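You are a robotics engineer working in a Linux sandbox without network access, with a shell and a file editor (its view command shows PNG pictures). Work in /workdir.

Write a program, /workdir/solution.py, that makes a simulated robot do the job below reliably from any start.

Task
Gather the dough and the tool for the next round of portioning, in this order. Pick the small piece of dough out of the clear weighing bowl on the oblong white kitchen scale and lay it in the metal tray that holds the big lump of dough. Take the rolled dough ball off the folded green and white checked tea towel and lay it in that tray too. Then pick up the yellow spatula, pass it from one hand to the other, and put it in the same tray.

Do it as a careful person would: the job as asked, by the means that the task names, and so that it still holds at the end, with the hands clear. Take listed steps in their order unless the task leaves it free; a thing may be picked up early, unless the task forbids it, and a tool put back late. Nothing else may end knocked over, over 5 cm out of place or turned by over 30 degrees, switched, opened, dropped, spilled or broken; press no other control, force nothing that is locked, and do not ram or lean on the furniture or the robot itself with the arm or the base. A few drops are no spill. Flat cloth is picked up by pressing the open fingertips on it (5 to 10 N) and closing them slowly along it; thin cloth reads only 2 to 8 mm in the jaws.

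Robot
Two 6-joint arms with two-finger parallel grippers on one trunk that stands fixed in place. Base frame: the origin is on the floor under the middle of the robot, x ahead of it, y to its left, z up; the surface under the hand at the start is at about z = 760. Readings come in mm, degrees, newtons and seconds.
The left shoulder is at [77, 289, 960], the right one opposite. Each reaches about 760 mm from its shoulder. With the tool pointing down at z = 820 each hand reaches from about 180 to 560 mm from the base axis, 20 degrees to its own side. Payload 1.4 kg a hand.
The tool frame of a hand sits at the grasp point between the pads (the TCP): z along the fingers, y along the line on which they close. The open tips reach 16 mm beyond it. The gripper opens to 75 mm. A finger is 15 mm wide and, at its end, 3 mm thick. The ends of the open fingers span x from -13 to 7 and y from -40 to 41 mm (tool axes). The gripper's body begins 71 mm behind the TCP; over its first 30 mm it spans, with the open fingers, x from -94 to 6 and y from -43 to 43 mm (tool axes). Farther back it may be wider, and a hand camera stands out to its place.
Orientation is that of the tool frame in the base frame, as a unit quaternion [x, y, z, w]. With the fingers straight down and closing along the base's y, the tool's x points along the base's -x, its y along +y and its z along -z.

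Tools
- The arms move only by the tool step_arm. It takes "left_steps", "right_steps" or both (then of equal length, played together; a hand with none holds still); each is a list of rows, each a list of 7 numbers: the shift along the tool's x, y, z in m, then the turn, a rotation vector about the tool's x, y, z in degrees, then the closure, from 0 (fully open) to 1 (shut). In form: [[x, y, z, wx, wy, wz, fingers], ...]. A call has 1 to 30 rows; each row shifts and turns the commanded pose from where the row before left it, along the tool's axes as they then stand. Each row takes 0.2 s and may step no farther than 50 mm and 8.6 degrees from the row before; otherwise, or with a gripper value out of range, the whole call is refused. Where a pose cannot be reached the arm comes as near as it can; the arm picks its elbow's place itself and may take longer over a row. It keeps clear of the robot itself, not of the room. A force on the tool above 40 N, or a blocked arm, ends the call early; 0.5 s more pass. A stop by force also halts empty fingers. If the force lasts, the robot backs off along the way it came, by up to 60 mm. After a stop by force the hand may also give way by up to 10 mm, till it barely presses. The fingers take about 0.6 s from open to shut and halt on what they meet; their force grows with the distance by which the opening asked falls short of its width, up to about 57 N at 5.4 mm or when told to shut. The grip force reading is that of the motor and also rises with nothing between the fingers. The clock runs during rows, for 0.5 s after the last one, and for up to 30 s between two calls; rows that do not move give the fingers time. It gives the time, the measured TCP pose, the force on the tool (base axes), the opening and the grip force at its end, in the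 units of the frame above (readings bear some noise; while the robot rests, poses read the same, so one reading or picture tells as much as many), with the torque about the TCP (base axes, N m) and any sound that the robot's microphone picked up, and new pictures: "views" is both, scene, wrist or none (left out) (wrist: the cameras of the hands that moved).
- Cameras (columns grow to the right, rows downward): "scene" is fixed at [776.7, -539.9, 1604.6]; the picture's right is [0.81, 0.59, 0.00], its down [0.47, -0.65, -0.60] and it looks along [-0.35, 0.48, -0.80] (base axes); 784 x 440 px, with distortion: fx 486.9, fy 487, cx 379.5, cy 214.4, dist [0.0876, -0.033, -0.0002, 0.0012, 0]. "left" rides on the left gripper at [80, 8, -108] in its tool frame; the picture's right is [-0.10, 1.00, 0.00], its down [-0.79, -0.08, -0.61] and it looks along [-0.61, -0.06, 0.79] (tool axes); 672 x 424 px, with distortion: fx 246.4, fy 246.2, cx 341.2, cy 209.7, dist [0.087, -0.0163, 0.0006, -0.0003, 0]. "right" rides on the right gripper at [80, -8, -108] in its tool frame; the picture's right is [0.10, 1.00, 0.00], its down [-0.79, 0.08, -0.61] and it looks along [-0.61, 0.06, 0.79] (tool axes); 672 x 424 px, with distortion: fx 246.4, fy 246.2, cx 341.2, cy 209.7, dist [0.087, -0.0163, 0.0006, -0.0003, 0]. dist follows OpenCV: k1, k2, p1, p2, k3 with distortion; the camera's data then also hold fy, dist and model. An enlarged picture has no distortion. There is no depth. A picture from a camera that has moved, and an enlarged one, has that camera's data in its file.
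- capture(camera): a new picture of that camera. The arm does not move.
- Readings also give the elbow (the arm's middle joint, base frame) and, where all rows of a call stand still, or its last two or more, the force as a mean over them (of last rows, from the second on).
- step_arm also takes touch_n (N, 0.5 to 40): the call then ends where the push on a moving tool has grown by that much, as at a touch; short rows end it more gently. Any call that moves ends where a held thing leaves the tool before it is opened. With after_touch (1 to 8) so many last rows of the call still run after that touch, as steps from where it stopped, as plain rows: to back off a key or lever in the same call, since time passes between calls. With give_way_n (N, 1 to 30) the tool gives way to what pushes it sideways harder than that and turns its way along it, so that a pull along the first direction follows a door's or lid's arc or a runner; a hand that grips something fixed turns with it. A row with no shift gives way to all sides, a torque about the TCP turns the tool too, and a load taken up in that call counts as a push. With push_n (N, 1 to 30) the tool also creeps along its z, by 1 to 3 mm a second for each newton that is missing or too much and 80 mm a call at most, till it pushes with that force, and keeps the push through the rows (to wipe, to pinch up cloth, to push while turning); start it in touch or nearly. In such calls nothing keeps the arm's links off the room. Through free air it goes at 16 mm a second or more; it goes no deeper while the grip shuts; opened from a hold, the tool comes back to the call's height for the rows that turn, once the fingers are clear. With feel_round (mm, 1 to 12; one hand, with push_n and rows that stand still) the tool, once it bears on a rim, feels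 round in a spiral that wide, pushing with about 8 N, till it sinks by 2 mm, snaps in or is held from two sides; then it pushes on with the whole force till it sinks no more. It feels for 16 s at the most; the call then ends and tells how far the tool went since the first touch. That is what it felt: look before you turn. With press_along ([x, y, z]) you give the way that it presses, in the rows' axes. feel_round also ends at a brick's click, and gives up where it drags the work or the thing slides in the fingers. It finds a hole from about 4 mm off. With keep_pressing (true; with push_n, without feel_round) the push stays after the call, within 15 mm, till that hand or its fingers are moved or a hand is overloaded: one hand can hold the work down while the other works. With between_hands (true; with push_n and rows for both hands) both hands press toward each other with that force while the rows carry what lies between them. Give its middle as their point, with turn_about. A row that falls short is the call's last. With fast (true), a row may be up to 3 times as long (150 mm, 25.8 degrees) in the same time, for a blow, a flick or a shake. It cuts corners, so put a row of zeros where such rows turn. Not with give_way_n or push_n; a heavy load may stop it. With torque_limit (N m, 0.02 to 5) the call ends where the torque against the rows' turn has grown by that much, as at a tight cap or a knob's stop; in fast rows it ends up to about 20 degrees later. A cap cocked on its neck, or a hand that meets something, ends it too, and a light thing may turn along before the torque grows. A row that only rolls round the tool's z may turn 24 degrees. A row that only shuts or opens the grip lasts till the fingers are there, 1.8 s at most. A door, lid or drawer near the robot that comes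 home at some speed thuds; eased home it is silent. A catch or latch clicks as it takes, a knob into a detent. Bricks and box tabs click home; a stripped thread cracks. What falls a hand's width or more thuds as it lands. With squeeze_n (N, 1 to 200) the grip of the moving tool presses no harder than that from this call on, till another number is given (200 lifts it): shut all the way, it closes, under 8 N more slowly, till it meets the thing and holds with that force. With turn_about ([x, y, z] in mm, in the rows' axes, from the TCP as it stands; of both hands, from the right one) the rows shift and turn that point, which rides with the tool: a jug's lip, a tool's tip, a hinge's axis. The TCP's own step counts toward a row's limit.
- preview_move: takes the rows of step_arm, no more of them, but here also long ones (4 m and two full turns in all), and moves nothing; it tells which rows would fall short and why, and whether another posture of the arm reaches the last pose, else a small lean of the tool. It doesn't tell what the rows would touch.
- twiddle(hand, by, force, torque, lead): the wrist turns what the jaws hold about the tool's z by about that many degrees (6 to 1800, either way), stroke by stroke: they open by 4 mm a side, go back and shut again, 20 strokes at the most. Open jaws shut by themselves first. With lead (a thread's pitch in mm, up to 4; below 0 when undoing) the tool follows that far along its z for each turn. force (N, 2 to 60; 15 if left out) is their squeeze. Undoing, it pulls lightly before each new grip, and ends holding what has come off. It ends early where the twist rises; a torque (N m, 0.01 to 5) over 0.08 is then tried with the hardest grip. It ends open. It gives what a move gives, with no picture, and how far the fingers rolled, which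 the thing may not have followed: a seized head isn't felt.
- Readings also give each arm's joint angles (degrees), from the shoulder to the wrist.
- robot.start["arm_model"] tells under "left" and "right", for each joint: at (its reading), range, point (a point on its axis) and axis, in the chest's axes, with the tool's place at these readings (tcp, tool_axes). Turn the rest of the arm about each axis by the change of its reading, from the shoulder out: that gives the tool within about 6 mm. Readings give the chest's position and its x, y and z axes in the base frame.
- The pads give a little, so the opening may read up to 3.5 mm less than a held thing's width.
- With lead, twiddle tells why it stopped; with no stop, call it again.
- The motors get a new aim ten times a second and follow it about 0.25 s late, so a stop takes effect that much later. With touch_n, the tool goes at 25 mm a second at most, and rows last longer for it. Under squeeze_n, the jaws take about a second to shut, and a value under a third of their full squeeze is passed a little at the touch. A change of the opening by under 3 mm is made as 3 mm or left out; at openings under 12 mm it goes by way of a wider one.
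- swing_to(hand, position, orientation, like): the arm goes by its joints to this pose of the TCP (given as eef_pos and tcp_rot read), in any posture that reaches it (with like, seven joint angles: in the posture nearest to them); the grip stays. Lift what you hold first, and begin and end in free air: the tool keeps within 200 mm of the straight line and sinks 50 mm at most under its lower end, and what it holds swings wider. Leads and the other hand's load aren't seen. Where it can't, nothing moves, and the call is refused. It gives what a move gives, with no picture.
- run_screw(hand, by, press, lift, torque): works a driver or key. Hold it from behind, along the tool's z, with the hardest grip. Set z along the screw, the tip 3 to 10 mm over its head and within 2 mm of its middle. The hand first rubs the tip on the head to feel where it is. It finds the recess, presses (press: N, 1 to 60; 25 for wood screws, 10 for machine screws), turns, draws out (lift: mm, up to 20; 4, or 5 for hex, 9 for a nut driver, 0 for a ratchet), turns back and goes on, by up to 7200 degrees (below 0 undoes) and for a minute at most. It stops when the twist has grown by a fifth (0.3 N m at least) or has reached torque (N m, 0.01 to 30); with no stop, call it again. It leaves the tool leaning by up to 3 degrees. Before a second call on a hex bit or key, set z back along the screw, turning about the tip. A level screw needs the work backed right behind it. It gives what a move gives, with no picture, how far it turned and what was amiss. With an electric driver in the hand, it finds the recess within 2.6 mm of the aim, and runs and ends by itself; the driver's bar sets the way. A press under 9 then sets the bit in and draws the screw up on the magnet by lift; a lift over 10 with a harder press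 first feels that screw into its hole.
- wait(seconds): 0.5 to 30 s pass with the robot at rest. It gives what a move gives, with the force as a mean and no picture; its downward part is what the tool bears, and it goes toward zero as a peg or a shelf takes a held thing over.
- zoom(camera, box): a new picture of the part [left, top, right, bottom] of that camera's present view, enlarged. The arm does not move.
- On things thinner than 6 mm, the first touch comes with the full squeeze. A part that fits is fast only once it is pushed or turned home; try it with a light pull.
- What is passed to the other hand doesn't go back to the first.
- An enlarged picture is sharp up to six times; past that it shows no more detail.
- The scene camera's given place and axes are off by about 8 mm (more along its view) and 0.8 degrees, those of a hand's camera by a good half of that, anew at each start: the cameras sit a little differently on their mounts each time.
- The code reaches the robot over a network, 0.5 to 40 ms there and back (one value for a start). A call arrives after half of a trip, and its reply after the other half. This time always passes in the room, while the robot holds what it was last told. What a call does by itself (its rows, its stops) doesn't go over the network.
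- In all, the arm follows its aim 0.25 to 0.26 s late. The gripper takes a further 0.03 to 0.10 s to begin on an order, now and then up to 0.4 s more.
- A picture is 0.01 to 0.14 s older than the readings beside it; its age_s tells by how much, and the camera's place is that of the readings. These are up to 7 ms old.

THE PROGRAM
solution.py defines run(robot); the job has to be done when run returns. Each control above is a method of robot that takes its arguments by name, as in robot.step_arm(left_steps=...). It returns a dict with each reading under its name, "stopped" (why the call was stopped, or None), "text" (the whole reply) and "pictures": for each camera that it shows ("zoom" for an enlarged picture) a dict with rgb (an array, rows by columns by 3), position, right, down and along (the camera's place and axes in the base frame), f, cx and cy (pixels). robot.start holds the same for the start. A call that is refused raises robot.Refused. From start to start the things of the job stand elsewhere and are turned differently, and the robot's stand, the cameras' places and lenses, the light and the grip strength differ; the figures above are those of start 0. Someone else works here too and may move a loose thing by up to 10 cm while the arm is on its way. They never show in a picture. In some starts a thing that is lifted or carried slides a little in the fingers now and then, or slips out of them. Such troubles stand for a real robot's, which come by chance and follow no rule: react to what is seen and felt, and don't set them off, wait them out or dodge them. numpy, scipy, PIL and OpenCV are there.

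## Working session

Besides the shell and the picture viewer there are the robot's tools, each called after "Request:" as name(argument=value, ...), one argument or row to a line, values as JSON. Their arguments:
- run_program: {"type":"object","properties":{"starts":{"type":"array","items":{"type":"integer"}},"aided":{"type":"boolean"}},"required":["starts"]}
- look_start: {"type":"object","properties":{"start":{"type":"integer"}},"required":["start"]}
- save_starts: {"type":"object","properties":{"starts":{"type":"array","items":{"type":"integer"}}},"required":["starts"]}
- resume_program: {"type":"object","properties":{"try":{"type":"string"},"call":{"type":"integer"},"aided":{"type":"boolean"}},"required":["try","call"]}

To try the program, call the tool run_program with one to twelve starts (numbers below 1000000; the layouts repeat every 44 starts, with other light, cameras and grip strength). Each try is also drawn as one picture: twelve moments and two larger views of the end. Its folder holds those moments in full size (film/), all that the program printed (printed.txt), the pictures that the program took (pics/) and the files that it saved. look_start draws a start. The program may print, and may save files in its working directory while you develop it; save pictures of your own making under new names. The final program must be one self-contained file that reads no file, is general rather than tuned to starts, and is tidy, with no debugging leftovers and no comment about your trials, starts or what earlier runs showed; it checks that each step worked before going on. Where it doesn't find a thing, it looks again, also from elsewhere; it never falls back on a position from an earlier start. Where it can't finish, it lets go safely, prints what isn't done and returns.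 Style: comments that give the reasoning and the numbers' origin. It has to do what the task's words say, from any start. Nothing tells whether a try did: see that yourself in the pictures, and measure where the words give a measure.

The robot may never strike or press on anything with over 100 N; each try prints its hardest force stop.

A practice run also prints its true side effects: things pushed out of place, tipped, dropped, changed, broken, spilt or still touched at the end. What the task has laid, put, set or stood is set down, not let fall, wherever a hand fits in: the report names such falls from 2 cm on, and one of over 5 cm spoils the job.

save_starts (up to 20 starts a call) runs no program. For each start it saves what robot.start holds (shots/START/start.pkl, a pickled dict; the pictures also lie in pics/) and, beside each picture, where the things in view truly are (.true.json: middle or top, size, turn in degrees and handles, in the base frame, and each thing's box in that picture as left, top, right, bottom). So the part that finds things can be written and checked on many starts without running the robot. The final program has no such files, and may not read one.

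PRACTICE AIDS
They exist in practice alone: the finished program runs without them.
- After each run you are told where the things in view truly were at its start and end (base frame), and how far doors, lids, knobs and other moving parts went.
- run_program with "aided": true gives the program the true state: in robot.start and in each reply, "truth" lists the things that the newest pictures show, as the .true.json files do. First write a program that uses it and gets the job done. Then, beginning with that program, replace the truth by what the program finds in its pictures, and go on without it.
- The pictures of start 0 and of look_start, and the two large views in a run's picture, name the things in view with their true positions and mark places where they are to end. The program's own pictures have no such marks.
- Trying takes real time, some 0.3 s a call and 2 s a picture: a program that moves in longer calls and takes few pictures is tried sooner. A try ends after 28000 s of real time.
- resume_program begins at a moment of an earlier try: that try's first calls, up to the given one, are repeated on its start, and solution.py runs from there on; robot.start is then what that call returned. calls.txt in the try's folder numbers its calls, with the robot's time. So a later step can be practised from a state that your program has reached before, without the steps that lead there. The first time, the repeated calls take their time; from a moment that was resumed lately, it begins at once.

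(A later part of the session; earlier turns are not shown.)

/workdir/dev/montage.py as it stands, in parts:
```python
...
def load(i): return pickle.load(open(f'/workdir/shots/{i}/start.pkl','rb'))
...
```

```bash
cd /workdir; ls -R runs/003_start1; cut -c1-700 runs/003_start1/printed.txt | head -9; cat runs/003_start1/calls.txt
```

```text
runs/003_start1:
calls.txt
film
film.png
pics
printed.txt
solution.py

runs/003_start1/film:
00_0s.png
01_0s.png
02_0s.png
03_0s.png
04_0s.png
05_0s.png
06_2s.png
07_2s.png
08_2s.png
09_2s.png
10_2s.png
11_2s.png

runs/003_start1/pics:
000_left.json
000_left.png
000_right.json
000_right.png
000_scene.json
000_scene.png
001_zoom.json
001_zoom.png
002_zoom.json
002_zoom.png
003_zoom.json
003_zoom.png
004_zoom.json
004_zoom.png
005_zoom.json
005_zoom.png
007_left.json
007_left.png
/workdir/runs/003_start1 ['Refused', 'start']
<class 'list'>
[53, 111, 282, 264] {'position': array([ 770.3,  428.5, 1524.2]), 'right': array([-0.8044,  0.5941,  0.    ]), 'down': array([ 0.4265,  0.5774, -0.6962]), 'along': array([-0.4136, -0.56  , -0.7178]), 'f': 1723.4, 'cx': 998.3, 'cy': 299.4, 'age_s': 0.024, 'rgb': (443, 784, 3)} dict_keys(['stopped', 'text', '2.91 times; it has an f, cx and cy of its own', 'truth', 'pictures']) 2.91 times; it has an f, cx and cy of its own
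[412, 199, 553, 293] {'position': array([ 770.3,  428.5, 1524.2]), 'right': array([-0.8044,  0.5941,  0.    ]), 'down': array([ 0.4265,  0.5774, -0.6962]), 'along': array([-0.4136, -0.56  , -0.7178]), 'f': 2801.6, 'cx': -91.7, 'cy': 72.5, 'age_s': 0.051, 'rgb': (443, 784, 3)} dict_keys(['stopped', 'text', '4.73 times; it has an f, cx and cy of its own', 'truth', 'pictures']) 4.73 times; it has an f, cx and cy of its own
[333, 16, 724, 277] {'position': array([ 770.3,  428.5, 1524.2]), 'right': array([-0.8044,  0.5941,  0.    ]), 'down': array([ 0.4265,  0.5774, -0.6962]), 'along': array([-0.4136, -0.56  , -0.7178]), 'f': 1014.5, 'cx': 144.6, 'cy': 336.3, 'age_s': 0.045, 'rgb': (443, 784, 3)} dict_keys(['stopped', 'text', '1.71 times; it has an f, cx and cy of its own', 'truth', 'pictures']) 1.71 times; it has an f, cx and cy of its own
[205, 0, 511, 129] {'position': array([ 770.3,  428.5, 1524.2]), 'right': array([-0.8044,  0.5941,  0.    ]), 'down': array([ 0.4265,  0.5774, -0.6962]), 'along': array([-0.4136, -0.56  , -0.7178]), 'f': 1529.3, 'cx': 446.8, 'cy': 578.7, 'age_s': 0.038, 'rgb': (443, 784, 3)} dict_keys(['stopped', 'text', '2.58 times; it has an f, cx and cy of its own', 'truth', 'pictures']) 2.58 times; it has an f, cx and cy of its own
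{'position': array([ 236.8,  112.2, 1086.4]), 'right': array([0.1008, 0.9949, 0.0028]), 'down': array([ 0.7827, -0.0811,  0.617 ]), 'along': array([ 0.6142, -0.06  , -0.7869]), 'f': 655.7, 'cx': 338.8, 'cy': 210.4, 'age_s': 0.035, 'rgb': (422, 672, 3)}
{'stopped': None, 'text': 'right hand would fall short: row 1 (row 1: joint 4 at its end (1 is at the shoulder); short by 222.0 mm and 0.0 degrees; no clear posture reaches the last pose from here)', 'right hand would fall short': 'row 1 (row 1: joint 4 at its end (1 is at the shoulder); short by 222.0 mm and 0.0 degrees; no clear posture reaches the last pose from here)', 'truth': [{'name': 'dough piece', 'centre': [643.0, -336.0, 812.0], 'corners': [[659.0, -336.0, 813.0], [649.0, -320.0, 809.0], [629.0, -343.0, 809.0], [633.0, -351.0, 814.0]], 'top_z': 823.0}, {'name': 'work tray', 'top': [608.0, -81.0, 763.0], 'size': [263.0, 262.0], 'yaw': -86.0}, {'name': 'dough ball', 'centre': [380.0
{'stopped': None, 'text': "time: 1.5\nleft_eef_pos: [317.6, 104.9, 979.4]\nleft_tcp_rot: [0.002, 1.0, 0.001, 0.003]\nleft_force: [0.1, -0.1, 0.0]\nleft_mean force: [-0.03, -0.14, -0.12]\nleft_ft_torque: [0.01, 0.0, 0.01]\nleft_gripper_width: 0.0\nleft_grasp_force: 38.5\nleft_joint angles: [33.1, 19.1, 0.0, 82.3, 78.4, 90.3, 32.9]\nleft_elbow: [149.0, 242.0, 1209.8]\nright_eef_pos: [317.0, -237.9, 978.8]\nright_tcp_rot: [0.003, 1.0, -0.001, 0.003]\nright_force: [-0.6, -1.2, -0.5]\nright_mean force: [0.18, -0.32, 0.25]\nright_ft_torque: [0.0, 0.01, 0.01]\nright_gripper_width: 75.0\nright_grasp_force: 0.1\nright_joint angles: [11.7, 7.3, 0.0, 97.1, 75.3, 90.2, 12.0]\nright_elbow: [112.1, -288.8
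1 0.1 s zoom
2 0.1 s zoom
3 0.2 s zoom
4 0.2 s zoom
5 0.3 s zoom
6 0.4 s preview_move
7 1.5 s step_arm
```

```bash
cd /workdir; cat > dev/mont.py <<'E'
import sys,cv2,numpy as np
# mont.py out cols width files...
out,cols,w=sys.argv[1],int(sys.argv[2]),int(sys.argv[3])
ims=[]
for f in sys.argv[4:]:
    im=cv2.imread(f); h=int(w*0.63)
    s=min(w/im.shape[1],h/im.shape[0])
    im=cv2.resize(im,None,fx=s,fy=s,interpolation=cv2.INTER_AREA if s<1 else cv2.INTER_CUBIC)
    c=np.zeros((h,w,3),np.uint8); c[:im.shape[0],:im.shape[1]]=im[:h,:w]
    p=f.split('/'); cv2.putText(c,(p[-3][:14]+'/' if len(p)>2 else '')+p[-1][:-4],(3,14),0,0.45,(0,0,255),1)
    ims.append(c)
while len(ims)%cols: ims.append(ims[0]*0)
cv2.imwrite(out,np.vstack([np.hstack(ims[i:i+cols]) for i in range(0,len(ims),cols)]))
E
python3 dev/mont.py dev/m1.png 2 784 runs/003_start1/pics/00[1-5]_zoom.png runs/003_start1/pics/007_left.png
```

```text
(no output)
```

View /workdir/dev/m1.png

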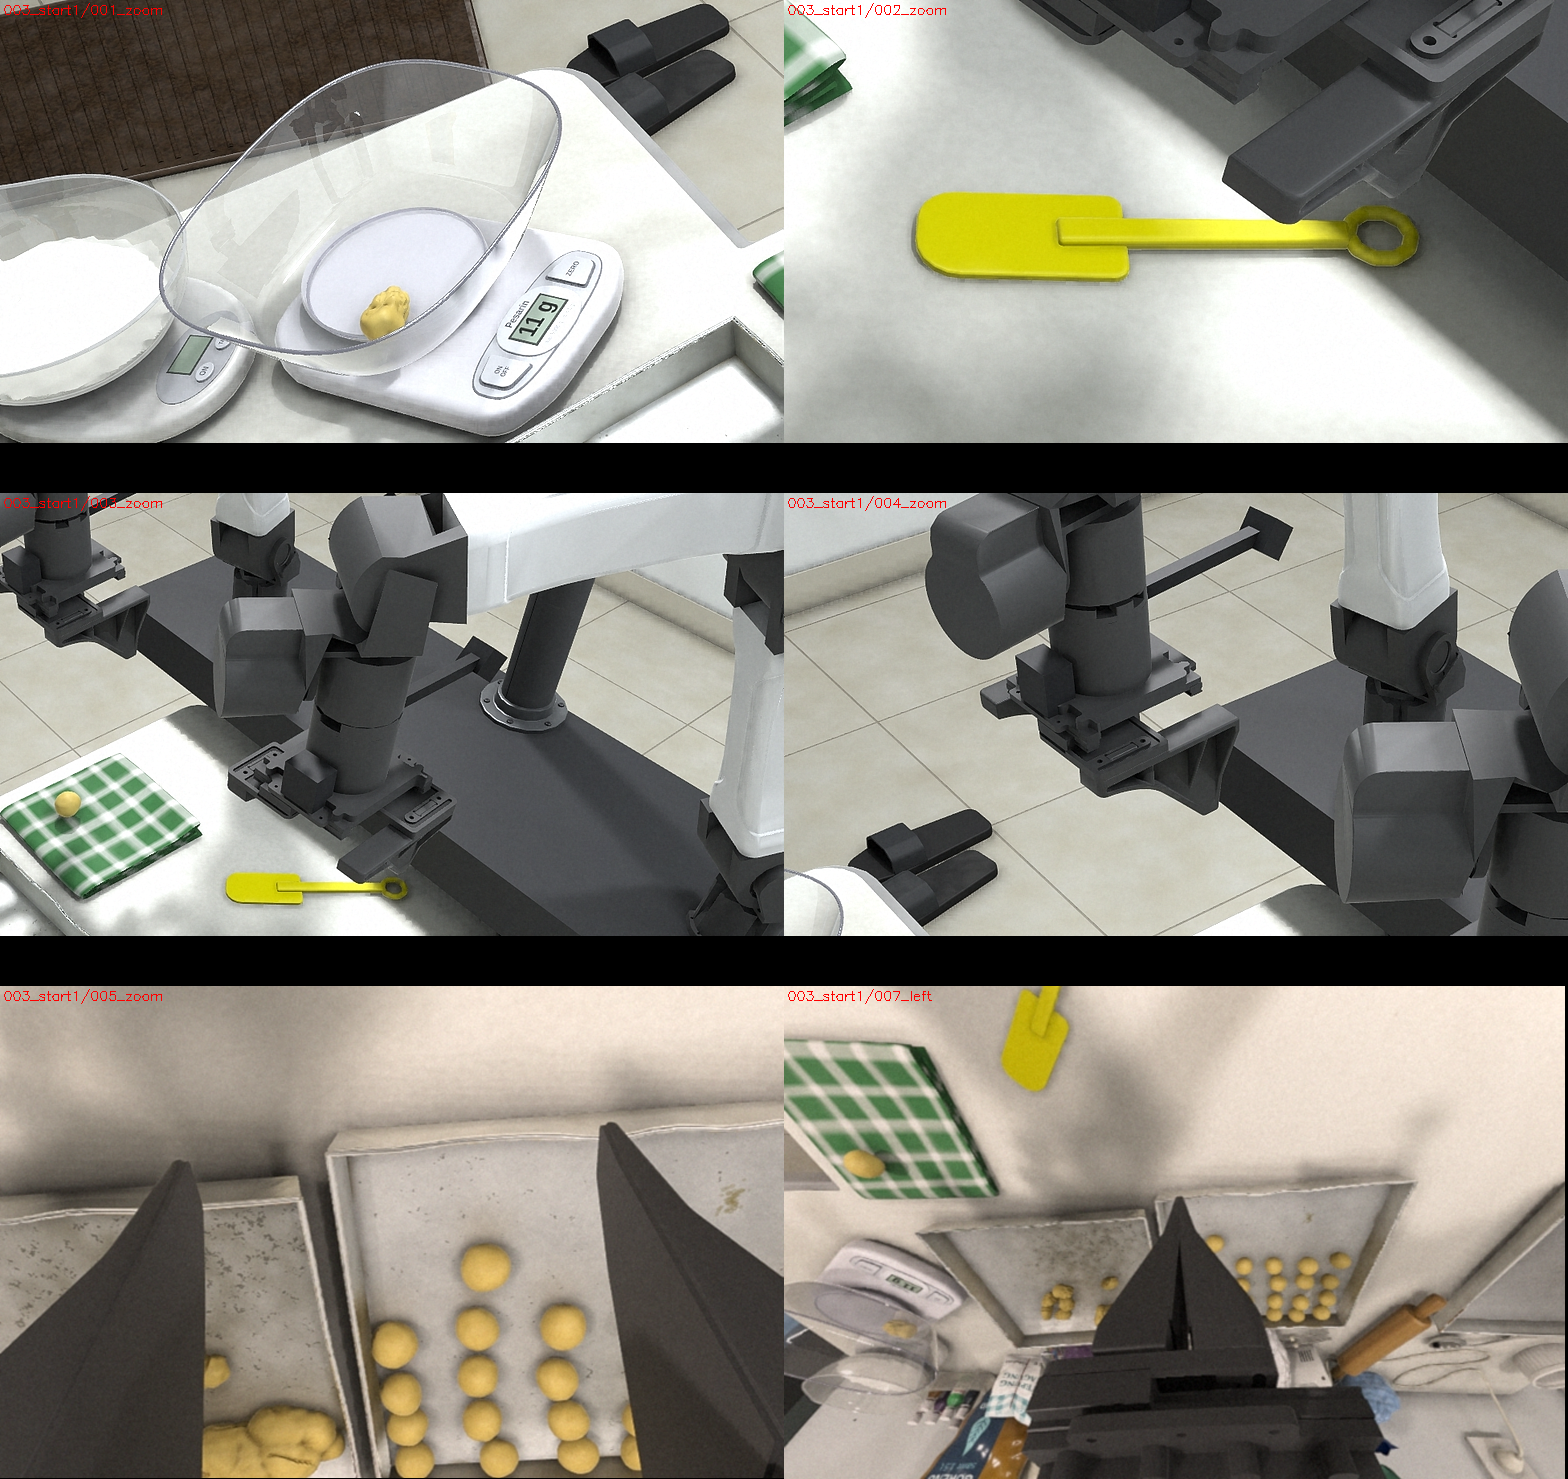

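```bash
cd /workdir; cat > dev/k0.py <<'E'
import pickle,numpy as np
from scipy.spatial.transform import Rotation as Rot
np.set_printoptions(precision=2,suppress=True)
def fk(m,q):
    R=np.eye(3);t=np.zeros(3);pts=[];axs=[]
    for a,p,d in zip(m['axis'],m['point'],np.array(q)-m['at']):
        a=np.array(a);p=np.array(p)
        pts.append(R@p+t);axs.append(R@a)
        Ri=Rot.from_rotvec(a*np.radians(d)).as_matrix()
        t=t+R@(p-Ri@p);R=R@Ri
    return R@m['tcp']+t,R@np.array(m['tool_axes']).T,np.array(pts),np.array(axs)
for i in (0,5,16):
  s=pickle.load(open(f'shots/{i}/start.pkl','rb'))
  for h in ('left','right'):
    m=s['arm_model'][h]
    p,R,pts,axs=fk(m,[0,0,0,90,90,90,0])
    print(i,h,p,R.round(3).tolist(),pts.round(1).tolist(),axs.round(3).tolist())
E
python3 dev/k0.py
```

```text
0 left [281.02 299.95  83.75] [[-1.0, 0.0, -0.0], [0.0, 1.0, 0.0], [-0.0, 0.0, -1.0]] [[60.0, 300.0, -40.9], [79.9, 300.0, -0.0], [79.9, 300.0, -0.0], [80.0, 299.9, 264.0], [324.9, 300.0, 324.0], [364.5, 299.9, 250.0], [325.0, 299.9, 214.7]] [[0.0, 0.0, -1.0], [0.0, 1.0, 0.0], [0.0, 0.0, 0.0], [0.0, 1.0, -0.0], [0.0, 1.0, -0.0], [1.0, -0.0, -0.0], [0.0, -0.0, 1.0]]
0 right [ 280.97 -299.97   83.7 ] [[-1.0, 0.0, -0.0], [0.0, 1.0, -0.0], [0.0, -0.0, -1.0]] [[60.0, -300.0, -40.9], [80.0, -300.0, 0.0], [80.0, -300.0, 0.0], [80.0, -300.0, 264.0], [325.0, -299.9, 324.0], [364.5, -300.0, 250.0], [325.0, -300.0, 214.7]] [[0.0, 0.0, 1.0], [0.0, 1.0, 0.0], [0.0, 0.0, 0.0], [0.0, 1.0, 0.0], [0.0, 1.0, 0.0], [-1.0, 0.0, 0.0], [-0.0, -0.0, -1.0]]
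5 left [280.99 299.96  83.71] [[-1.0, 0.0, 0.0], [0.0, 1.0, -0.0], [-0.0, 0.0, -1.0]] [[60.0, 300.0, -40.9], [80.0, 300.0, -0.0], [80.0, 300.0, -0.0], [79.9, 299.9, 264.0], [325.0, 300.0, 324.0], [364.5, 299.9, 250.0], [325.1, 300.0, 214.7]] [[0.0, 0.0, -1.0], [0.0, 1.0, 0.0], [0.0, 0.0, 0.0], [0.0, 1.0, 0.0], [0.0, 1.0, 0.0], [1.0, -0.0, 0.0], [-0.0, 0.0, 1.0]]
5 right [ 280.95 -300.07   83.67] [[-1.0, -0.0, 0.0], [0.0, 1.0, -0.0], [-0.0, -0.0, -1.0]] [[60.0, -300.0, -40.9], [80.0, -300.0, 0.0], [80.0, -300.0, 0.0], [80.0, -299.9, 264.0], [325.0, -300.0, 324.0], [364.4, -300.0, 250.0], [325.0, -300.0, 214.7]] [[0.0, 0.0, 1.0], [0.0, 1.0, 0.0], [0.0, 0.0, 0.0], [0.0, 1.0, 0.0], [0.0, 1.0, 0.0], [-1.0, 0.0, -0.0], [0.0, -0.0, -1.0]]
16 left [281.03 299.96  83.72] [[-1.0, 0.0, -0.0], [0.0, 1.0, 0.0], [0.0, 0.0, -1.0]] [[60.0, 300.0, -40.9], [80.0, 300.0, -0.0], [80.0, 300.0, -0.0], [80.1, 300.0, 264.0], [325.0, 299.9, 324.0], [364.5, 300.0, 250.0], [325.0, 300.0, 214.7]] [[0.0, 0.0, -1.0], [0.0, 1.0, 0.0], [0.0, 0.0, 0.0], [0.0, 1.0, 0.0], [0.0, 1.0, 0.0], [1.0, 0.0, 0.0], [0.0, -0.0, 1.0]]
16 right [ 281.03 -299.95   83.68] [[-1.0, 0.0, 0.0], [0.0, 1.0, 0.0], [-0.0, 0.0, -1.0]] [[60.0, -300.0, -40.9], [80.0, -300.0, -0.0], [80.0, -300.0, -0.0], [80.0, -299.9, 264.0], [325.0, -300.0, 324.0], [364.5, -300.0, 250.0], [325.0, -300.0, 214.7]] [[0.0, 0.0, 1.0], [-0.0, 1.0, 0.0], [0.0, 0.0, 0.0], [-0.0, 1.0, 0.0], [-0.0, 1.0, 0.0], [-1.0, -0.0, -0.0], [0.0, 0.0, -1.0]]
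```

```bash
cd /workdir; cat > dev/camerr.py <<'E'
import pickle,json,numpy as np,cv2
from scipy.spatial.transform import Rotation as Rot
from scipy.optimize import least_squares
np.set_printoptions(precision=1,suppress=True,linewidth=160)
def proj(p,P,R=None,c=None):
    if R is None: R=np.array([p['right'],p['down'],p['along']]).T; c=p['position']
    d=(np.atleast_2d(P)-c)@R
    x=d[:,:2]/d[:,2:]; r2=(x**2).sum(1,keepdims=True)
    k=p.get('dist',np.zeros(5))
    x=x*(1+k[0]*r2+k[1]*r2**2)
    return x*[p['f'],p.get('fy',p['f'])]+[p['cx'],p['cy']]
if __name__=='__main__':
  for i in range(40):
    s=pickle.load(open(f'shots/{i}/start.pkl','rb'))
    out=''
    for c in ('scene','left','right'):
        p=s['pictures'][c]
        T=[t for t in json.load(open(f'shots/{i}/pics/000_{c}.true.json'))['things'] if 'box' in t and (t['name'].startswith('dough') or 'button' in t['name'])]
        T=[t for t in T if t['box'][0]>0 and t['box'][1]>0 and t['box'][2]<p['rgb'].shape[1]-1 and t['box'][3]<p['rgb'].shape[0]-1]
        if len(T)<3: out+=f' {c} --'.ljust(42); continue
        P=np.array([t['centre'] for t in T]); U=np.array([[(t['box'][0]+t['box'][2])/2,(t['box'][1]+t['box'][3])/2] for t in T])
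        R0=np.array([p['right'],p['down'],p['along']]).T
        f=lambda v: np.r_[(proj(p,P,Rot.from_rotvec(v[:3],degrees=True).as_matrix()@R0,p['position']+v[3:])-U).ravel(),v[3:]/15]
        r=least_squares(f,np.zeros(6),loss='soft_l1')
        out+=f' {c[0]}{len(T)} {r.x[:3]} {r.x[3:].round()} {np.median(abs(r.fun[:-3])):.1f}'.ljust(48)
    print(i,out)
E
python3 dev/camerr.py
```

```text
0  s11 [-0.2  0.1 -0.4] [ 6.  0. -1.] 0.3          l10 [-2.1  0.1  0.4] [-8.  3.  6.] 0.3          r5 [ 0.2 -1.8  0.7] [-1. -2. -8.] 0.2          
1  s8 [-0.7  0.3 -0.3] [6. 9. 1.] 0.3              l10 [-0.1 -1.1  4.5] [ 0. -8. -6.] 0.3          r10 [-1.2  3.3  1.9] [ 7. -6. 16.] 0.7         
2  s11 [-0.5 -0.5  0.3] [-0. -1. -2.] 0.2          l9 [-1.2  0.9  1.9] [-9.  7. 14.] 0.3           r8 [-1.6 -0.3 -0.4] [6. 7. 4.] 0.3             
3  s10 [ 0.2 -0.3 -1.2] [-4.  2. 13.] 0.3          l6 [1.7 0.7 2.5] [ 9. -8. -7.] 0.3              r8 [-0.8 -0.3 -1.8] [-3.  5. -2.] 0.4          
4  s11 [-1.   0.3 -0. ] [ 3. -2.  8.] 0.3          l9 [-1.   0.3  1.7] [ 1.  0. -0.] 0.2           r11 [-1.  -0.2  1.1] [-11.   1.  13.] 0.5      
5  s11 [-0.8  0.  -0.3] [ 5. -0.  5.] 0.3          l11 [-1.1 -0.   0.8] [-6.  6.  4.] 0.2          r4 [ 0.  -1.8 -1.8] [-4.  4. -9.] 0.2          
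6  s10 [ 0.5 -0.4 -0. ] [0. 1. 0.] 0.2             l7 [ 3.3 -2.7 -5.7] [-4.  2. -9.] 0.3           r9 [-0.7  0.6 -3.4] [-0. 11.  4.] 0.3          
7  s4 [-0.4  0.4  0.3] [-2.  5. -3.] 0.2           left --                                   r3 [-4.  -1.1 -0.4] [-3. -0.  3.] 0.0          
8  s10 [-0.8 -0.9  0.4] [ 5.  4. -1.] 0.3          l9 [ 1.4 -1.9  2.4] [-2. -6. -2.] 0.3           r10 [-0.1  1.1  0.4] [-0. -1. -2.] 0.6         
9  s11 [ 0.1  0.4 -0.8] [-2.  4. -0.] 0.3          l9 [ 4.6 -1.2 -3.6] [ 6.  3. -9.] 0.3           r5 [2.2 2.2 2.4] [ 0. -7. -2.] 0.1             
10  s7 [ 0.7  0.1 -0.8] [-1. -5. -4.] 0.3           l3 [-2.5 -4.9 -3.4] [-11.   2.  -1.] 0.1        right --                                 
11  s8 [ 0.4  0.4 -0.1] [ -2.  -3. -11.] 0.2        l6 [ 3.  -1.5 -1.9] [ 13.   0. -19.] 0.3        r10 [-0.6 -0.9 -1.2] [ 3.  2. -6.] 0.3         
12  s11 [ 0.1  0.6 -0.4] [-1. 10. -7.] 0.4          l9 [ 2.5 -2.6 -2.2] [ -3. -10.  -4.] 0.3        r8 [-0.7 -1.  -1.1] [-7.  5. 11.] 0.4          
13  s11 [ 0.   0.3 -0.2] [7. 9. 1.] 0.5             l9 [0.1 0.8 3.1] [ 5. -1.  1.] 0.3              r7 [-0.  -2.3  1.4] [  1.  -4. -14.] 0.3       
14  s9 [-0.2  0.  -0.4] [-12.  10. -19.] 0.3        l7 [0.2 1.3 2.2] [1. 0. 4.] 0.2                 r9 [-0.1 -3.3 -0.4] [-4.  0. -8.] 0.3          
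15  s9 [-0.5 -1.2 -0. ] [-1.  7.  0.] 0.4           l8 [ 1.4 -0.5  2.6] [-5. -4. -1.] 0.4           r6 [-3.1 -3.   7.3] [  6. -15. -25.] 0.6       
16  s12 [-0.7  0.  -0.3] [6. 2. 4.] 0.4             l8 [-3.3 -1.4  0.6] [ -5. -14.   3.] 0.3        r10 [-1.   1.4  0.9] [ 7. -9. -1.] 0.3         
17  s7 [-0.4 -0.5 -0.3] [ 5. 18.  6.] 0.2           l7 [-1.3 -0.6 -0.6] [6. 4. 6.] 0.2              r8 [ 2.1  2.6 -2.3] [ 1. -3.  1.] 0.3          
18  s11 [ 0.9 -0.3 -0.5] [ 1. -4. -2.] 0.3          l10 [2.1 0.2 0.3] [ 8.  1. -8.] 0.3             r10 [-0.9 -1.6 -1.2] [-3.  9.  0.] 0.4         
19  s11 [ 0.   0.1 -0.5] [-9. -1. -1.] 0.4          l10 [0.9 2.5 7.4] [-2. -4.  4.] 0.4             r7 [-0.  -2.6 -1. ] [-8.  1. -1.] 0.2          
20  s10 [-0.9 -0.   0.1] [ -1.   1. -10.] 0.4       l10 [ 0.9 -2.7  0.2] [-4. -5. -5.] 0.2          r8 [-0.6  1.4  1.8] [ 3. -2. -1.] 0.2          
21  s10 [0.4 0.6 0.3] [-0.  2.  5.] 0.3             l8 [ 5.2 -0.4 -5.4] [-7. -6. -5.] 0.2           r6 [ 0.9 -3.3 -1.6] [-8.  6. -4.] 0.3          
22  s8 [ 0.2  0.4 -0.2] [  1.  -4. -13.] 0.2        l8 [0.2 0.1 0.2] [-3. -2.  4.] 0.3              r7 [-2.5  1.9  2.6] [ 4. -7.  3.] 0.6          
23  s7 [-0.7 -0.6  0.1] [ 4. -3. -2.] 0.2           l7 [ 4.   0.1 -5.7] [ 7.  7. -4.] 0.3           r6 [-2.3 -2.2  2.1] [-3.  1. -1.] 0.2          
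24  s10 [-0.3  0.1 -0.3] [ 1. -3. -1.] 0.4          l9 [ 0.2 -5.3 -0.5] [-15. -13.  -5.] 0.5        r9 [-3.5  4.1 -0.5] [-1.  5. 16.] 1.0          
25  s12 [ 0.1 -0.5  1.1] [6. 7. 1.] 0.3             l12 [-1.9 -0.6  1. ] [-2. -1. -4.] 0.2          right --                                 
26  s10 [ 0.7 -1.  -0.6] [ 1. -8.  4.] 0.3          l6 [ 3.2  2.7 -2. ] [ 5.  8. -9.] 0.5           r8 [-2.6  0.3  1.4] [ 1. -1. -3.] 0.2          
27  s11 [ 0.6 -0.2  0.5] [0. 4. 0.] 0.4             l4 [-3.1 -2.5 -1.3] [-6.  8. -4.] 0.2           r8 [ 0.1 -1.8 -0.4] [-6.  9.  7.] 0.6          
28  s9 [-0.1  0.5 -0. ] [ 1. -7. -5.] 0.3           l9 [-0.4 -2.3 -4.8] [-14.  -7.   5.] 0.2        r7 [-1.3 -2.9  0.1] [ -3.  -1. -11.] 0.2       
29  s11 [ 0.4 -0.4  0.5] [ 4. -7. -1.] 0.3          l9 [0.1 1.8 0.7] [-4.  6.  8.] 0.2              r7 [-0.8  1.9 -1.7] [ 9.  2. -2.] 0.2          
30  s10 [ 1.2 -0.2  1. ] [-4. -5. -0.] 0.4          l8 [-0.9 -2.2 -2.2] [-8.  2. -1.] 0.4           r7 [-0.4 -1.7  2.5] [-5. -2. -3.] 0.3          
31  s8 [-0.3 -0.6 -0.1] [-10.  -3.  -7.] 0.5        l8 [ 5.6  0.4 -3.8] [ 0.  0. -8.] 0.4           r10 [-0.4  3.2  0.4] [ 5. -1. -2.] 0.6         
32  s12 [ 0.2  0.5 -0.4] [ 4. -4.  5.] 0.3          l11 [-0.5  0.5 -0.5] [-8.  7.  3.] 0.4          r3 [-0.2 -0.4  0.9] [ 0.  8. -9.] 0.1          
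33  s11 [ 0.4 -0.1 -0.6] [ 3. -7.  8.] 0.2          l10 [ 1.1 -0.2  2.6] [ -5. -10.   7.] 0.4       r9 [ 0.8 -2.  -2.2] [-5.  2. -4.] 0.3          
34  s12 [-0.2  0.3  0.4] [-7. -3.  2.] 0.3          l5 [ 1.9 -0.6  2.1] [-4. -7.  6.] 0.8           r9 [1.2 1.7 0.1] [-1.  2. -5.] 0.3             
35  s10 [ 0.3 -0.  -0.4] [ 5. -0.  3.] 0.5          l8 [2.5 3.  0.5] [ 3. 11.  8.] 0.3              r8 [-2.1  3.3  0.7] [ 5. -2. 10.] 0.4          
36  s12 [-0.7 -1.3  0.4] [-4. -2.  3.] 0.3          l7 [-0.5 -0.7 -0.1] [-3.  2. -8.] 0.2           r9 [-1.8 -2.1  1.3] [-5.  4. -1.] 0.3          
37  s10 [ 0.1 -0.4  0.7] [-1. -2. 15.] 0.3          l8 [ 0.7 -0.8  0.3] [-1. -4.  3.] 0.3           r8 [ 0.9 -1.1 -4.4] [-8.  5. -9.] 0.3          
38  s11 [-0.2 -0.5  0. ] [-2. -2.  6.] 0.3          l8 [2.9 1.3 0.5] [-1.  3.  4.] 0.4              r8 [ 1.9 -4.6  0.1] [-11.   0. -18.] 0.3       
39  s12 [-0.3  0.5  0. ] [ 4. -0.  6.] 0.4          left --                                   r8 [ 0.5 -1.3  2.3] [ 3. -3. -3.] 0.2          
```

```bash
cd /workdir; cat > dev/kin.py <<'E'
import numpy as np
from scipy.spatial.transform import Rotation as Rot
SIDE={'left':1.,'right':-1.}
def rz(a): return Rot.from_euler('z',a,degrees=True).as_matrix()
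def ry(a): return Rot.from_euler('y',a,degrees=True).as_matrix()
def rx(a): return Rot.from_euler('x',a,degrees=True).as_matrix()
DOWN=np.diag([-1.,1,-1])
def fk(h,q):
    "q: 7 readings"
    s=SIDE[h]
    R=rz(-s*q[0]); p=np.array([60,300*s,960.])+R@[20,0,0]
    R=R@ry(q[1]); p=p+R@[0,0,264]
    R=R@ry(q[3]-90); p=p+R@[245,0,60]
    R=R@ry(q[4]-90); p=p+R@[0,0,-74]
    R=R@rx(s*(q[5]-90))@rz(s*q[6]); p=p+R@[-44,0,-166.3]
    return p,R@DOWN
def ik(h,p,R):
    s=SIDE[h]
    W=p-R@[44,0,166.3]-[60,300*s,960]
    az=np.degrees(np.arctan2(W[1],W[0])); L=rz(-az)@R@DOWN
    u=L[:,2]
    pitch=np.degrees(np.arctan2(u[0],u[2])); yaw=np.degrees(-np.arcsin(u[1]))
    M=rx(-yaw)@ry(-pitch)@L; roll=np.degrees(np.arctan2(M[1,0],M[0,0]))
    r=np.hypot(W[0],W[1])-20+74*np.sin(np.radians(pitch)); z=W[2]+74*np.cos(np.radians(pitch))
    d=np.hypot(r,z); a,b=264,np.hypot(245,60)
    if d>a+b: return None
    bend=np.degrees(np.arccos((d*d-a*a-b*b)/(2*a*b)))
    q2=np.degrees(np.arctan2(r,z)-np.arccos((d*d+a*a-b*b)/(2*a*d)))
    q4=bend+np.degrees(np.arctan2(60,245))
    return np.array([-s*az,q2,0,q4,pitch-q2-q4+180,90+s*yaw,s*roll])
def ok(q,m=0):
    return q is not None and -88+m<q[1]<118-m and q[3]<175-m and abs(q[4])<88-m and 2+m<q[5]<178-m and abs(q[6])<118-m
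def orient(az,tilt,roll=0):
    return rz(az)@ry(-tilt)@rz(roll)@DOWN
if __name__=='__main__':
    import pickle
    for i in (0,5,16):
        s=pickle.load(open(f'/workdir/shots/{i}/start.pkl','rb'))
        for h in SIDE:
            q=s['arm_model'][h]['at'];p,R=fk(h,q)
            print(p.round(1),s[h+'_eef_pos'],Rot.from_matrix(R).as_quat().round(3),s[h+'_tcp_rot'],(ik(h,p,R)-q).round(3))
    q=[20,30,0,70,50,60,40]
    for h in SIDE: print(ik(h,*fk(h,q)))
E
python3 dev/kin.py
cat > solution.py <<'E'
import numpy as np, pickle, os, sys
sys.path.insert(0,'/workdir/dev')
from kin import *
np.set_printoptions(precision=1,suppress=True,linewidth=160)
LOG=[]
def pose(r,h): return np.array(r[h+'_eef_pos']),Rot.from_quat(r[h+'_tcp_rot']).as_matrix()
def run(robot):
    s=robot.start
    cmd={h:pose(s,h) for h in SIDE}
    def go(h,p,R,grip=0,step=30,**kw):
        p0,R0=cmd[h]; p=np.array(p,float)
        rv=Rot.from_matrix(R0.T@R).as_rotvec(degrees=True)
        n=int(max(1,np.ceil(np.linalg.norm(p-p0)/step),np.ceil(np.linalg.norm(rv)/7)))
        rows=[];Ri=R0
        for i in range(n):
            rows.append([*(Ri.T@(p-p0)/n/1000),*(rv/n),grip]); Ri=Ri@Rot.from_rotvec(rv/n,degrees=True).as_matrix()
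        r=robot.step_arm(**{h+'_steps':rows},**kw); cmd[h]=(p,R)
        pm,Rm=pose(r,h)
        print(h,p,'err',pm-p,Rot.from_matrix(Rm@R.T).as_rotvec(degrees=True),'F',r[h+'_force'],'q',r[h+'_joint angles'],r['stopped'],r['time'])
        return r
    def shot(h,r):
        c=robot.capture(camera=h)
        r2=robot.step_arm(**{h+'_steps':[[0]*7]})
        print('   later',np.array(r2[h+'_eef_pos'])-r[h+'_eef_pos'],r2[h+'_force'])
        LOG.append((h,{k:v for k,v in r2.items() if k!='pictures'},c))
    h='right'
    for p,az,t,ro in [((380,-200,950),15,0,0),((420,-200,900),15,0,0),((380,-200,900),15,0,0),((380,-150,900),15,0,0),((380,-200,900),15,0,0),((380,-200,850),15,0,0),((380,-200,900),15,0,0),((380,-200,900),15,0,30),((380,-200,900),15,0,0),((380,-200,900),15,0,-30),((380,-200,900),15,0,0),
                      ((500,-200,950),15,15,0),((550,-100,950),20,25,0),((550,-100,900),20,25,0),((600,-100,950),20,35,0),((650,-50,950),20,45,0),((650,-50,950),20,35,90),((550,-300,950),0,25,0),((550,-100,950),20,25,0),((380,-200,950),15,0,0)]:
        r=go(h,p,orient(az,t,ro)); shot(h,r)
    pickle.dump(LOG,open('log.pkl','wb'))
E
```

```text
[316.9 105.6 979.5] [316.8, 105.7, 979.5] [0.003 1.    0.002 0.003] [0.003, 1.0, 0.003, 0.003] [ 0. -0.  0. -0.  0.  0.  0.]
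[ 297.2 -149.1 1000.1] [297.2, -149.1, 1000.2] [-0.002  1.     0.002 -0.002] [-0.002, 1.0, 0.003, -0.002] [-0.  0.  0.  0. -0.  0. -0.]
[311.7 367.9 978.8] [311.7, 367.9, 978.8] [ 0.005  1.    -0.003  0.003] [0.005, 1.0, -0.003, 0.003] [-0.  0.  0.  0. -0.  0. -0.]
[273.1  13.6 978.9] [273.1, 13.5, 978.9] [-0.002  1.    -0.001  0.003] [-0.002, 1.0, -0.001, 0.003] [ 0. -0.  0.  0. -0.  0.  0.]
[270.1   1.8 980.5] [270.2, 1.9, 980.7] [ 0.003  1.     0.001 -0.004] [0.003, 1.0, 0.001, -0.004] [-0.  0.  0.  0. -0.  0. -0.]
[ 258.3 -299.3 1006.7] [258.3, -299.3, 1006.7] [ 0.001  1.    -0.003  0.001] [0.001, 1.0, -0.003, 0.001] [-0. -0.  0.  0. -0.  0. -0.]
[20. 30.  0. 70. 50. 60. 40.]
[20. 30.  0. 70. 50. 60. 40.]
```

Request:
run_program(
  starts=[6],
  aided=true,
)

```text
start 6: the program ran to its end; ended at 42 s after 60 calls; force stops 0; side effects: none; picture: runs/004_start6/film.png
truly, at the start (base frame, mm): dough piece middle [643.0, -336.0, 812.0]; work tray top [608.0, -81.0, 763.0], turned -86.0 degrees; dough ball middle [380.0, -230.0, 786.0]; spatula middle [235.0, 71.0, 763.0], turned -180.0 degrees; work tray middle [608.0, -81.0, 774.0], turned -86.0 degrees; folded tea towel middle [355.0, -205.0, 768.0], turned -90.0 degrees; dough ball middle [514.0, 147.0, 773.0]; scale zero button middle [532.0, -329.0, 787.0], slid to -0.0 (shut 0.0, open 2.0); dough ball middle [562.0, 144.0, 774.0]; dough ball middle [574.0, 97.0, 774.0]; dough ball middle [561.0, 195.0, 772.0]; dough piece middle [617.0, -97.0, 773.0]; dough piece middle [601.0, -21.0, 770.0]; scale power button middle [604.0, -277.0, 787.0], slid to -0.0 (shut 0.0, open 2.0); dough ball middle [561.0, 239.0, 774.0]; dough piece middle [637.0, -126.0, 771.0]
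truly, at the end (base frame, mm): dough piece middle [643.0, -336.0, 812.0]; work tray top [608.0, -81.0, 763.0], turned -86.0 degrees; dough ball middle [380.0, -230.0, 786.0]; spatula middle [235.0, 71.0, 763.0], turned -180.0 degrees; work tray middle [608.0, -81.0, 774.0], turned -86.0 degrees; dough ball middle [514.0, 147.0, 773.0]; dough ball middle [574.0, 97.0, 774.0]; dough ball middle [562.0, 144.0, 774.0]; dough piece middle [601.0, -21.0, 770.0]; dough ball middle [620.0, 101.0, 773.0]; dough ball middle [604.0, 148.0, 772.0]; dough ball middle [561.0, 195.0, 772.0]; dough ball middle [652.0, 104.0, 773.0]; dough ball middle [607.0, 197.0, 773.0]; dough ball middle [648.0, 153.0, 773.0]; tray of dough balls middle [566.0, 225.0, 774.0], turned -87.0 degrees
truly, parts that move: scale zero button slides from 0 (shut) to 2 (open) mm: -0 at the start, -0 to -0 on the way, -0 at the end; scale power button slides from 0 (shut) to 2 (open) mm: -0 at the start, -0 to -0 on the way, -0 at the end
-5.9] [-0.2  0.9 -0.1] F [-0.9, -0.2, -3.7] q [17.2, 26.7, 0.0, 91.4, 62.8, 89.9, 2.3] None 11.7
   later [0.2 0.1 0. ] [0.1, 0.4, -2.1]
right [ 380. -200.  900.] err [ 0.  -1.  -2.9] [-0.   0.4 -0.4] F [4.4, 1.8, 1.0] q [20.3, 25.0, 0.0, 93.0, 62.3, 89.9, -24.3] None 14.0
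   later [-0.1  0.   0. ] [3.4, 0.6, 0.3]
right [ 380. -200.  900.] err [-0.7  0.8  0.5] [ 0.  -0.2  0.6] F [-0.7, -0.6, 0.4] q [17.3, 25.2, 0.0, 91.8, 62.8, 90.0, 1.7] None 16.3
   later [ 0.  -0.1  0. ] [-1.0, 0.0, 0.2]
right [ 380. -200.  900.] err [-0.4  0.2 -2.8] [-0.1  0.4  0.5] F [4.7, 1.0, -0.1] q [13.8, 24.7, 0.0, 93.5, 62.2, 90.0, 28.4] None 18.6
   later [-0.1 -0.1 -0.1] [4.0, 2.7, -0.4]
right [ 380. -200.  900.] err [-0.6  0.2  1.4] [ 0.  -0.2 -0.6] F [-4.6, -1.0, -1.0] q [17.1, 25.0, 0.0, 91.8, 62.8, 90.0, 2.6] None 20.9
   later [0.1 0.1 0.1] [-3.6, -2.1, -0.5]
right [ 500. -200.  950.] err [ 0.5 -0.1  2.1] [-0.  -0.4 -0.2] F [-9.5, -2.0, -3.2] q [12.8, 37.1, 0.0, 61.1, 66.4, 89.6, -1.9] None 23.2
   later [-0.2 -0.1  0.5] [-5.9, -2.0, -2.2]
right [ 550. -100.  950.] err [-0.4  0.6  4.3] [ 0.2 -0.2  0.4] F [-12.6, -5.3, -5.1] q [22.3, 49.6, 0.0, 40.7, 64.5, 90.7, 1.9] None 25.3
   later [0.2 0.3 0.5] [-6.7, -3.3, -2.4]
right [ 550. -100.  900.] err [-0.2  0.8 -6. ] [-0.2  0.9  0.4] F [13.1, 4.1, 1.3] q [22.4, 49.1, 0.0, 55.1, 51.8, 90.7, 1.9] None 26.9
   later [-0.6  0.2 -1.2] [5.5, 2.8, 0.5]
right [ 600. -100.  950.] err [-0.5  2.2  6.2] [ 0.4 -0.8 -0.1] F [-0.7, 0.7, 1.3] q [20.6, 50.7, 0.0, 41.7, 51.9, 90.3, 0.7] None 28.8
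   later [ 0.  -0.1 -0.1] [-4.4, -2.0, -1.3]
right [650. -50. 950.] err [-5.5 -6.7  6.4] [-0.2  0.3  0.2] F [-5.0, -1.9, -0.3] q [23.0, 65.0, 0.0, 18.7, 51.8, 92.0, 1.9] None 30.7
   later [0.  0.1 0.1] [-4.0, -1.4, 0.3]
right [650. -50. 950.] err [-5.4 -8.   5.7] [ 52.8  11.6 -64.1] F [-1.3, -0.3, 0.1] q [23.3, 66.3, 0.0, 16.0, 53.5, 91.9, -4.2] None 32.4
   later [0.  0.1 0. ] [-1.8, -0.6, -1.0]
right [ 550. -300.  950.] err [-163.6  276.7  -78.1] [ 51.1  12.1 -64.4] F [4.4, 2.0, -1.5] q [33.6, 13.3, 0.0, 128.9, 3.6, 87.1, 110.7] None 36.9
   later [-0.1 -0.1 -0.2] [3.4, 2.3, -1.6]
right [ 550. -100.  950.] err [  4.5 105.5  34.4] [ 52.5  11.4 -64. ] F [-9.3, -4.5, -2.8] q [25.5, 33.8, 0.0, 75.4, 27.3, 83.5, 87.2] None 39.6
   later [ 0.2 -0.2  0.3] [-6.4, -2.6, -0.2]
right [ 380. -200.  950.] err [ 90.3 259.7  48.4] [ 47.9  -0.1 -67.7] F [3.6, 2.3, 1.6] q [32.2, 25.8, 0.0, 86.7, 24.6, 74.8, 94.8] None 41.7
   later [-0.1  0.  -0.1] [5.1, 2.5, 1.0]
```

```bash
cd /workdir; head -14 runs/004_start6/printed.txt; cat > dev/an1.py <<'E'
import pickle,sys,numpy as np
sys.path.insert(0,'/workdir/dev')
from kin import *
from camerr import proj
from scipy.optimize import least_squares
L=pickle.load(open(sys.argv[1],'rb'))
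for i in (15,16): print(L[i][1]['text'][:100], L[i][1]['stopped'])
print(L[0][2]['truth'][:2])
for h,r,c in L:
    p=c['pictures'][h]
    T=[t for t in c['truth'] if 'box' in t and (t['name'].startswith('dough') or 'button' in t['name'])]
    print(len(T),len(c['truth']),end='; ')
E
python3 dev/an1.py runs/004_start6/log.pkl; ls runs/004_start6/pics | head
```

```text
right [ 380. -200.  950.] err [-2.3 -1.5  2.5] [ 0.1  0.1 -0.1] F [-7.2, -1.7, -2.2] q [17.0, 23.4, 0.0, 82.5, 74.2, 89.9, 2.1] None 1.4
   later [0.2 0.1 0. ] [-3.4, -0.7, -2.5]
right [ 420. -200.  900.] err [-2.1 -0.3  4.4] [-0.   0.2 -0.1] F [-7.2, -1.8, -1.2] q [15.5, 33.7, 0.0, 78.1, 68.4, 90.0, 0.6] None 3.3
   later [0. 0. 0.] [-4.3, -0.7, -0.5]
right [ 380. -200.  900.] err [ 1.4 -0.9  0.1] [-0.1  0.5  0.1] F [7.1, 1.5, 0.7] q [16.9, 26.2, 0.0, 90.6, 63.7, 89.9, 1.8] None 5.0
   later [-0.2  0.  -0.1] [4.3, 0.6, 0.0]
right [ 380. -150.  900.] err [-2.2 -0.9  3.7] [ 0.4 -0.4  0.1] F [-4.8, -3.4, -1.2] q [24.0, 28.2, 0.0, 86.6, 64.6, 89.8, 8.8] None 6.7
   later [ 0.  -0.1  0.1] [-4.6, -1.3, -0.6]
right [ 380. -200.  900.] err [-0.9  0.8 -2.1] [-0.1  0.7 -0.2] F [7.0, 2.1, 0.5] q [17.2, 26.1, 0.0, 91.3, 63.3, 89.9, 2.4] None 8.3
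   later [-0.6 -0.6 -0.2] [4.6, 1.9, -0.2]
right [ 380. -200.  850.] err [1.9 1.4 4.1] [ 0.2 -0.6 -0.2] F [-0.2, 1.2, 1.9] q [17.2, 28.5, 0.0, 97.9, 53.0, 89.9, 2.3] None 10.0
   later [-0.1  0.   0. ] [-0.2, 0.6, 2.5]
right [ 380. -200.  900.] err [ 0.   1.1 -5.9] [-0.2  0.9 -0.1] F [-0.9, -0.2, -3.7] q [17.2, 26.7, 0.0, 91.4, 62.8, 89.9, 2.3] None 11.7
   later [0.2 0.1 0. ] [0.1, 0.4, -2.1]
time: 31.5
left_eef_pos: [265.2, 70.5, 979.3]
left_tcp_rot: [0.0, 1.0, 0.001, 0.005]
left_force: [-0 None
time: 33.1
left_eef_pos: [265.2, 70.5, 979.3]
left_tcp_rot: [0.0, 1.0, 0.001, 0.005]
left_force: [0. None
[{'name': 'dough piece', 'centre': [643.0, -336.0, 812.0], 'corners': [[659.0, -336.0, 813.0], [649.0, -320.0, 809.0], [629.0, -343.0, 809.0], [633.0, -351.0, 814.0]], 'top_z': 823.0}, {'name': 'work tray', 'top': [608.0, -81.0, 763.0], 'size': [263.0, 262.0], 'yaw': -86.0}]
0 16; 0 16; 0 16; 0 16; 0 16; 0 16; 0 16; 0 16; 0 16; 0 16; 0 16; 0 16; 0 16; 0 16; 0 16; 0 16; 0 16; 0 16; 0 16; 0 16; 000_left.json
000_left.png
000_right.json
000_right.png
000_scene.json
000_scene.png
002_right.json
002_right.png
005_right.json
005_right.png
```

```bash
cd /workdir; P=runs/004_start6/pics; python3 dev/mont.py dev/m1.png 2 672 $P/002_right.png $P/017_right.png $P/038_right.png $P/044_right.png $P/053_right.png $P/059_right.png; python3 - <<'E'
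import pickle
L=pickle.load(open('runs/004_start6/log.pkl','rb'))
print(L[16][1]['text'])
E
```

```text
time: 33.1
left_eef_pos: [265.2, 70.5, 979.3]
left_tcp_rot: [0.0, 1.0, 0.001, 0.005]
left_force: [0.2, 0.0, 1.0]
left_mean force: [-0.1, 0.13, -0.14]
left_ft_torque: [-0.02, -0.01, -0.02]
left_gripper_width: 74.9
left_grasp_force: 0.0
left_joint angles: [42.9, 14.3, 0.0, 88.5, 76.8, 90.5, 42.8]
left_elbow: [122.1, 242.1, 1216.1]
right_eef_pos: [644.6, -57.9, 955.7]
right_tcp_rot: [-0.214, 0.901, 0.048, 0.373]
right_force: [-1.8, -0.6, -1.0]
right_mean force: [-1.32, -1.05, 0.64]
right_ft_torque: [0.02, -0.08, -0.04]
right_gripper_width: 74.9
right_grasp_force: 0.1
right_joint angles: [23.3, 66.3, 0.0, 15.9, 53.5, 91.9, -4.2]
right_elbow: [300.1, -197.0, 1066.0]
right joints allow a turn about the tool's z of: [120.0, -110.0]
chest position: [0.1, -0.1, 960.0]
chest axes: [[1.0, 0.0, 0.0], [0.0, 1.0, 0.0], [0.0, 0.0, 1.0]][ WARN:0@0.033] global loadsave.cpp:275 findDecoder imread_('runs/004_start6/pics/017_right.png'): can't open/read file: check file path/integrity
Traceback (most recent call last):
  File "/workdir/dev/mont.py", line 7, in <module>
    s=min(w/im.shape[1],h/im.shape[0])
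            ^^^^^^^^
AttributeError: 'NoneType' object has no attribute 'shape'
```

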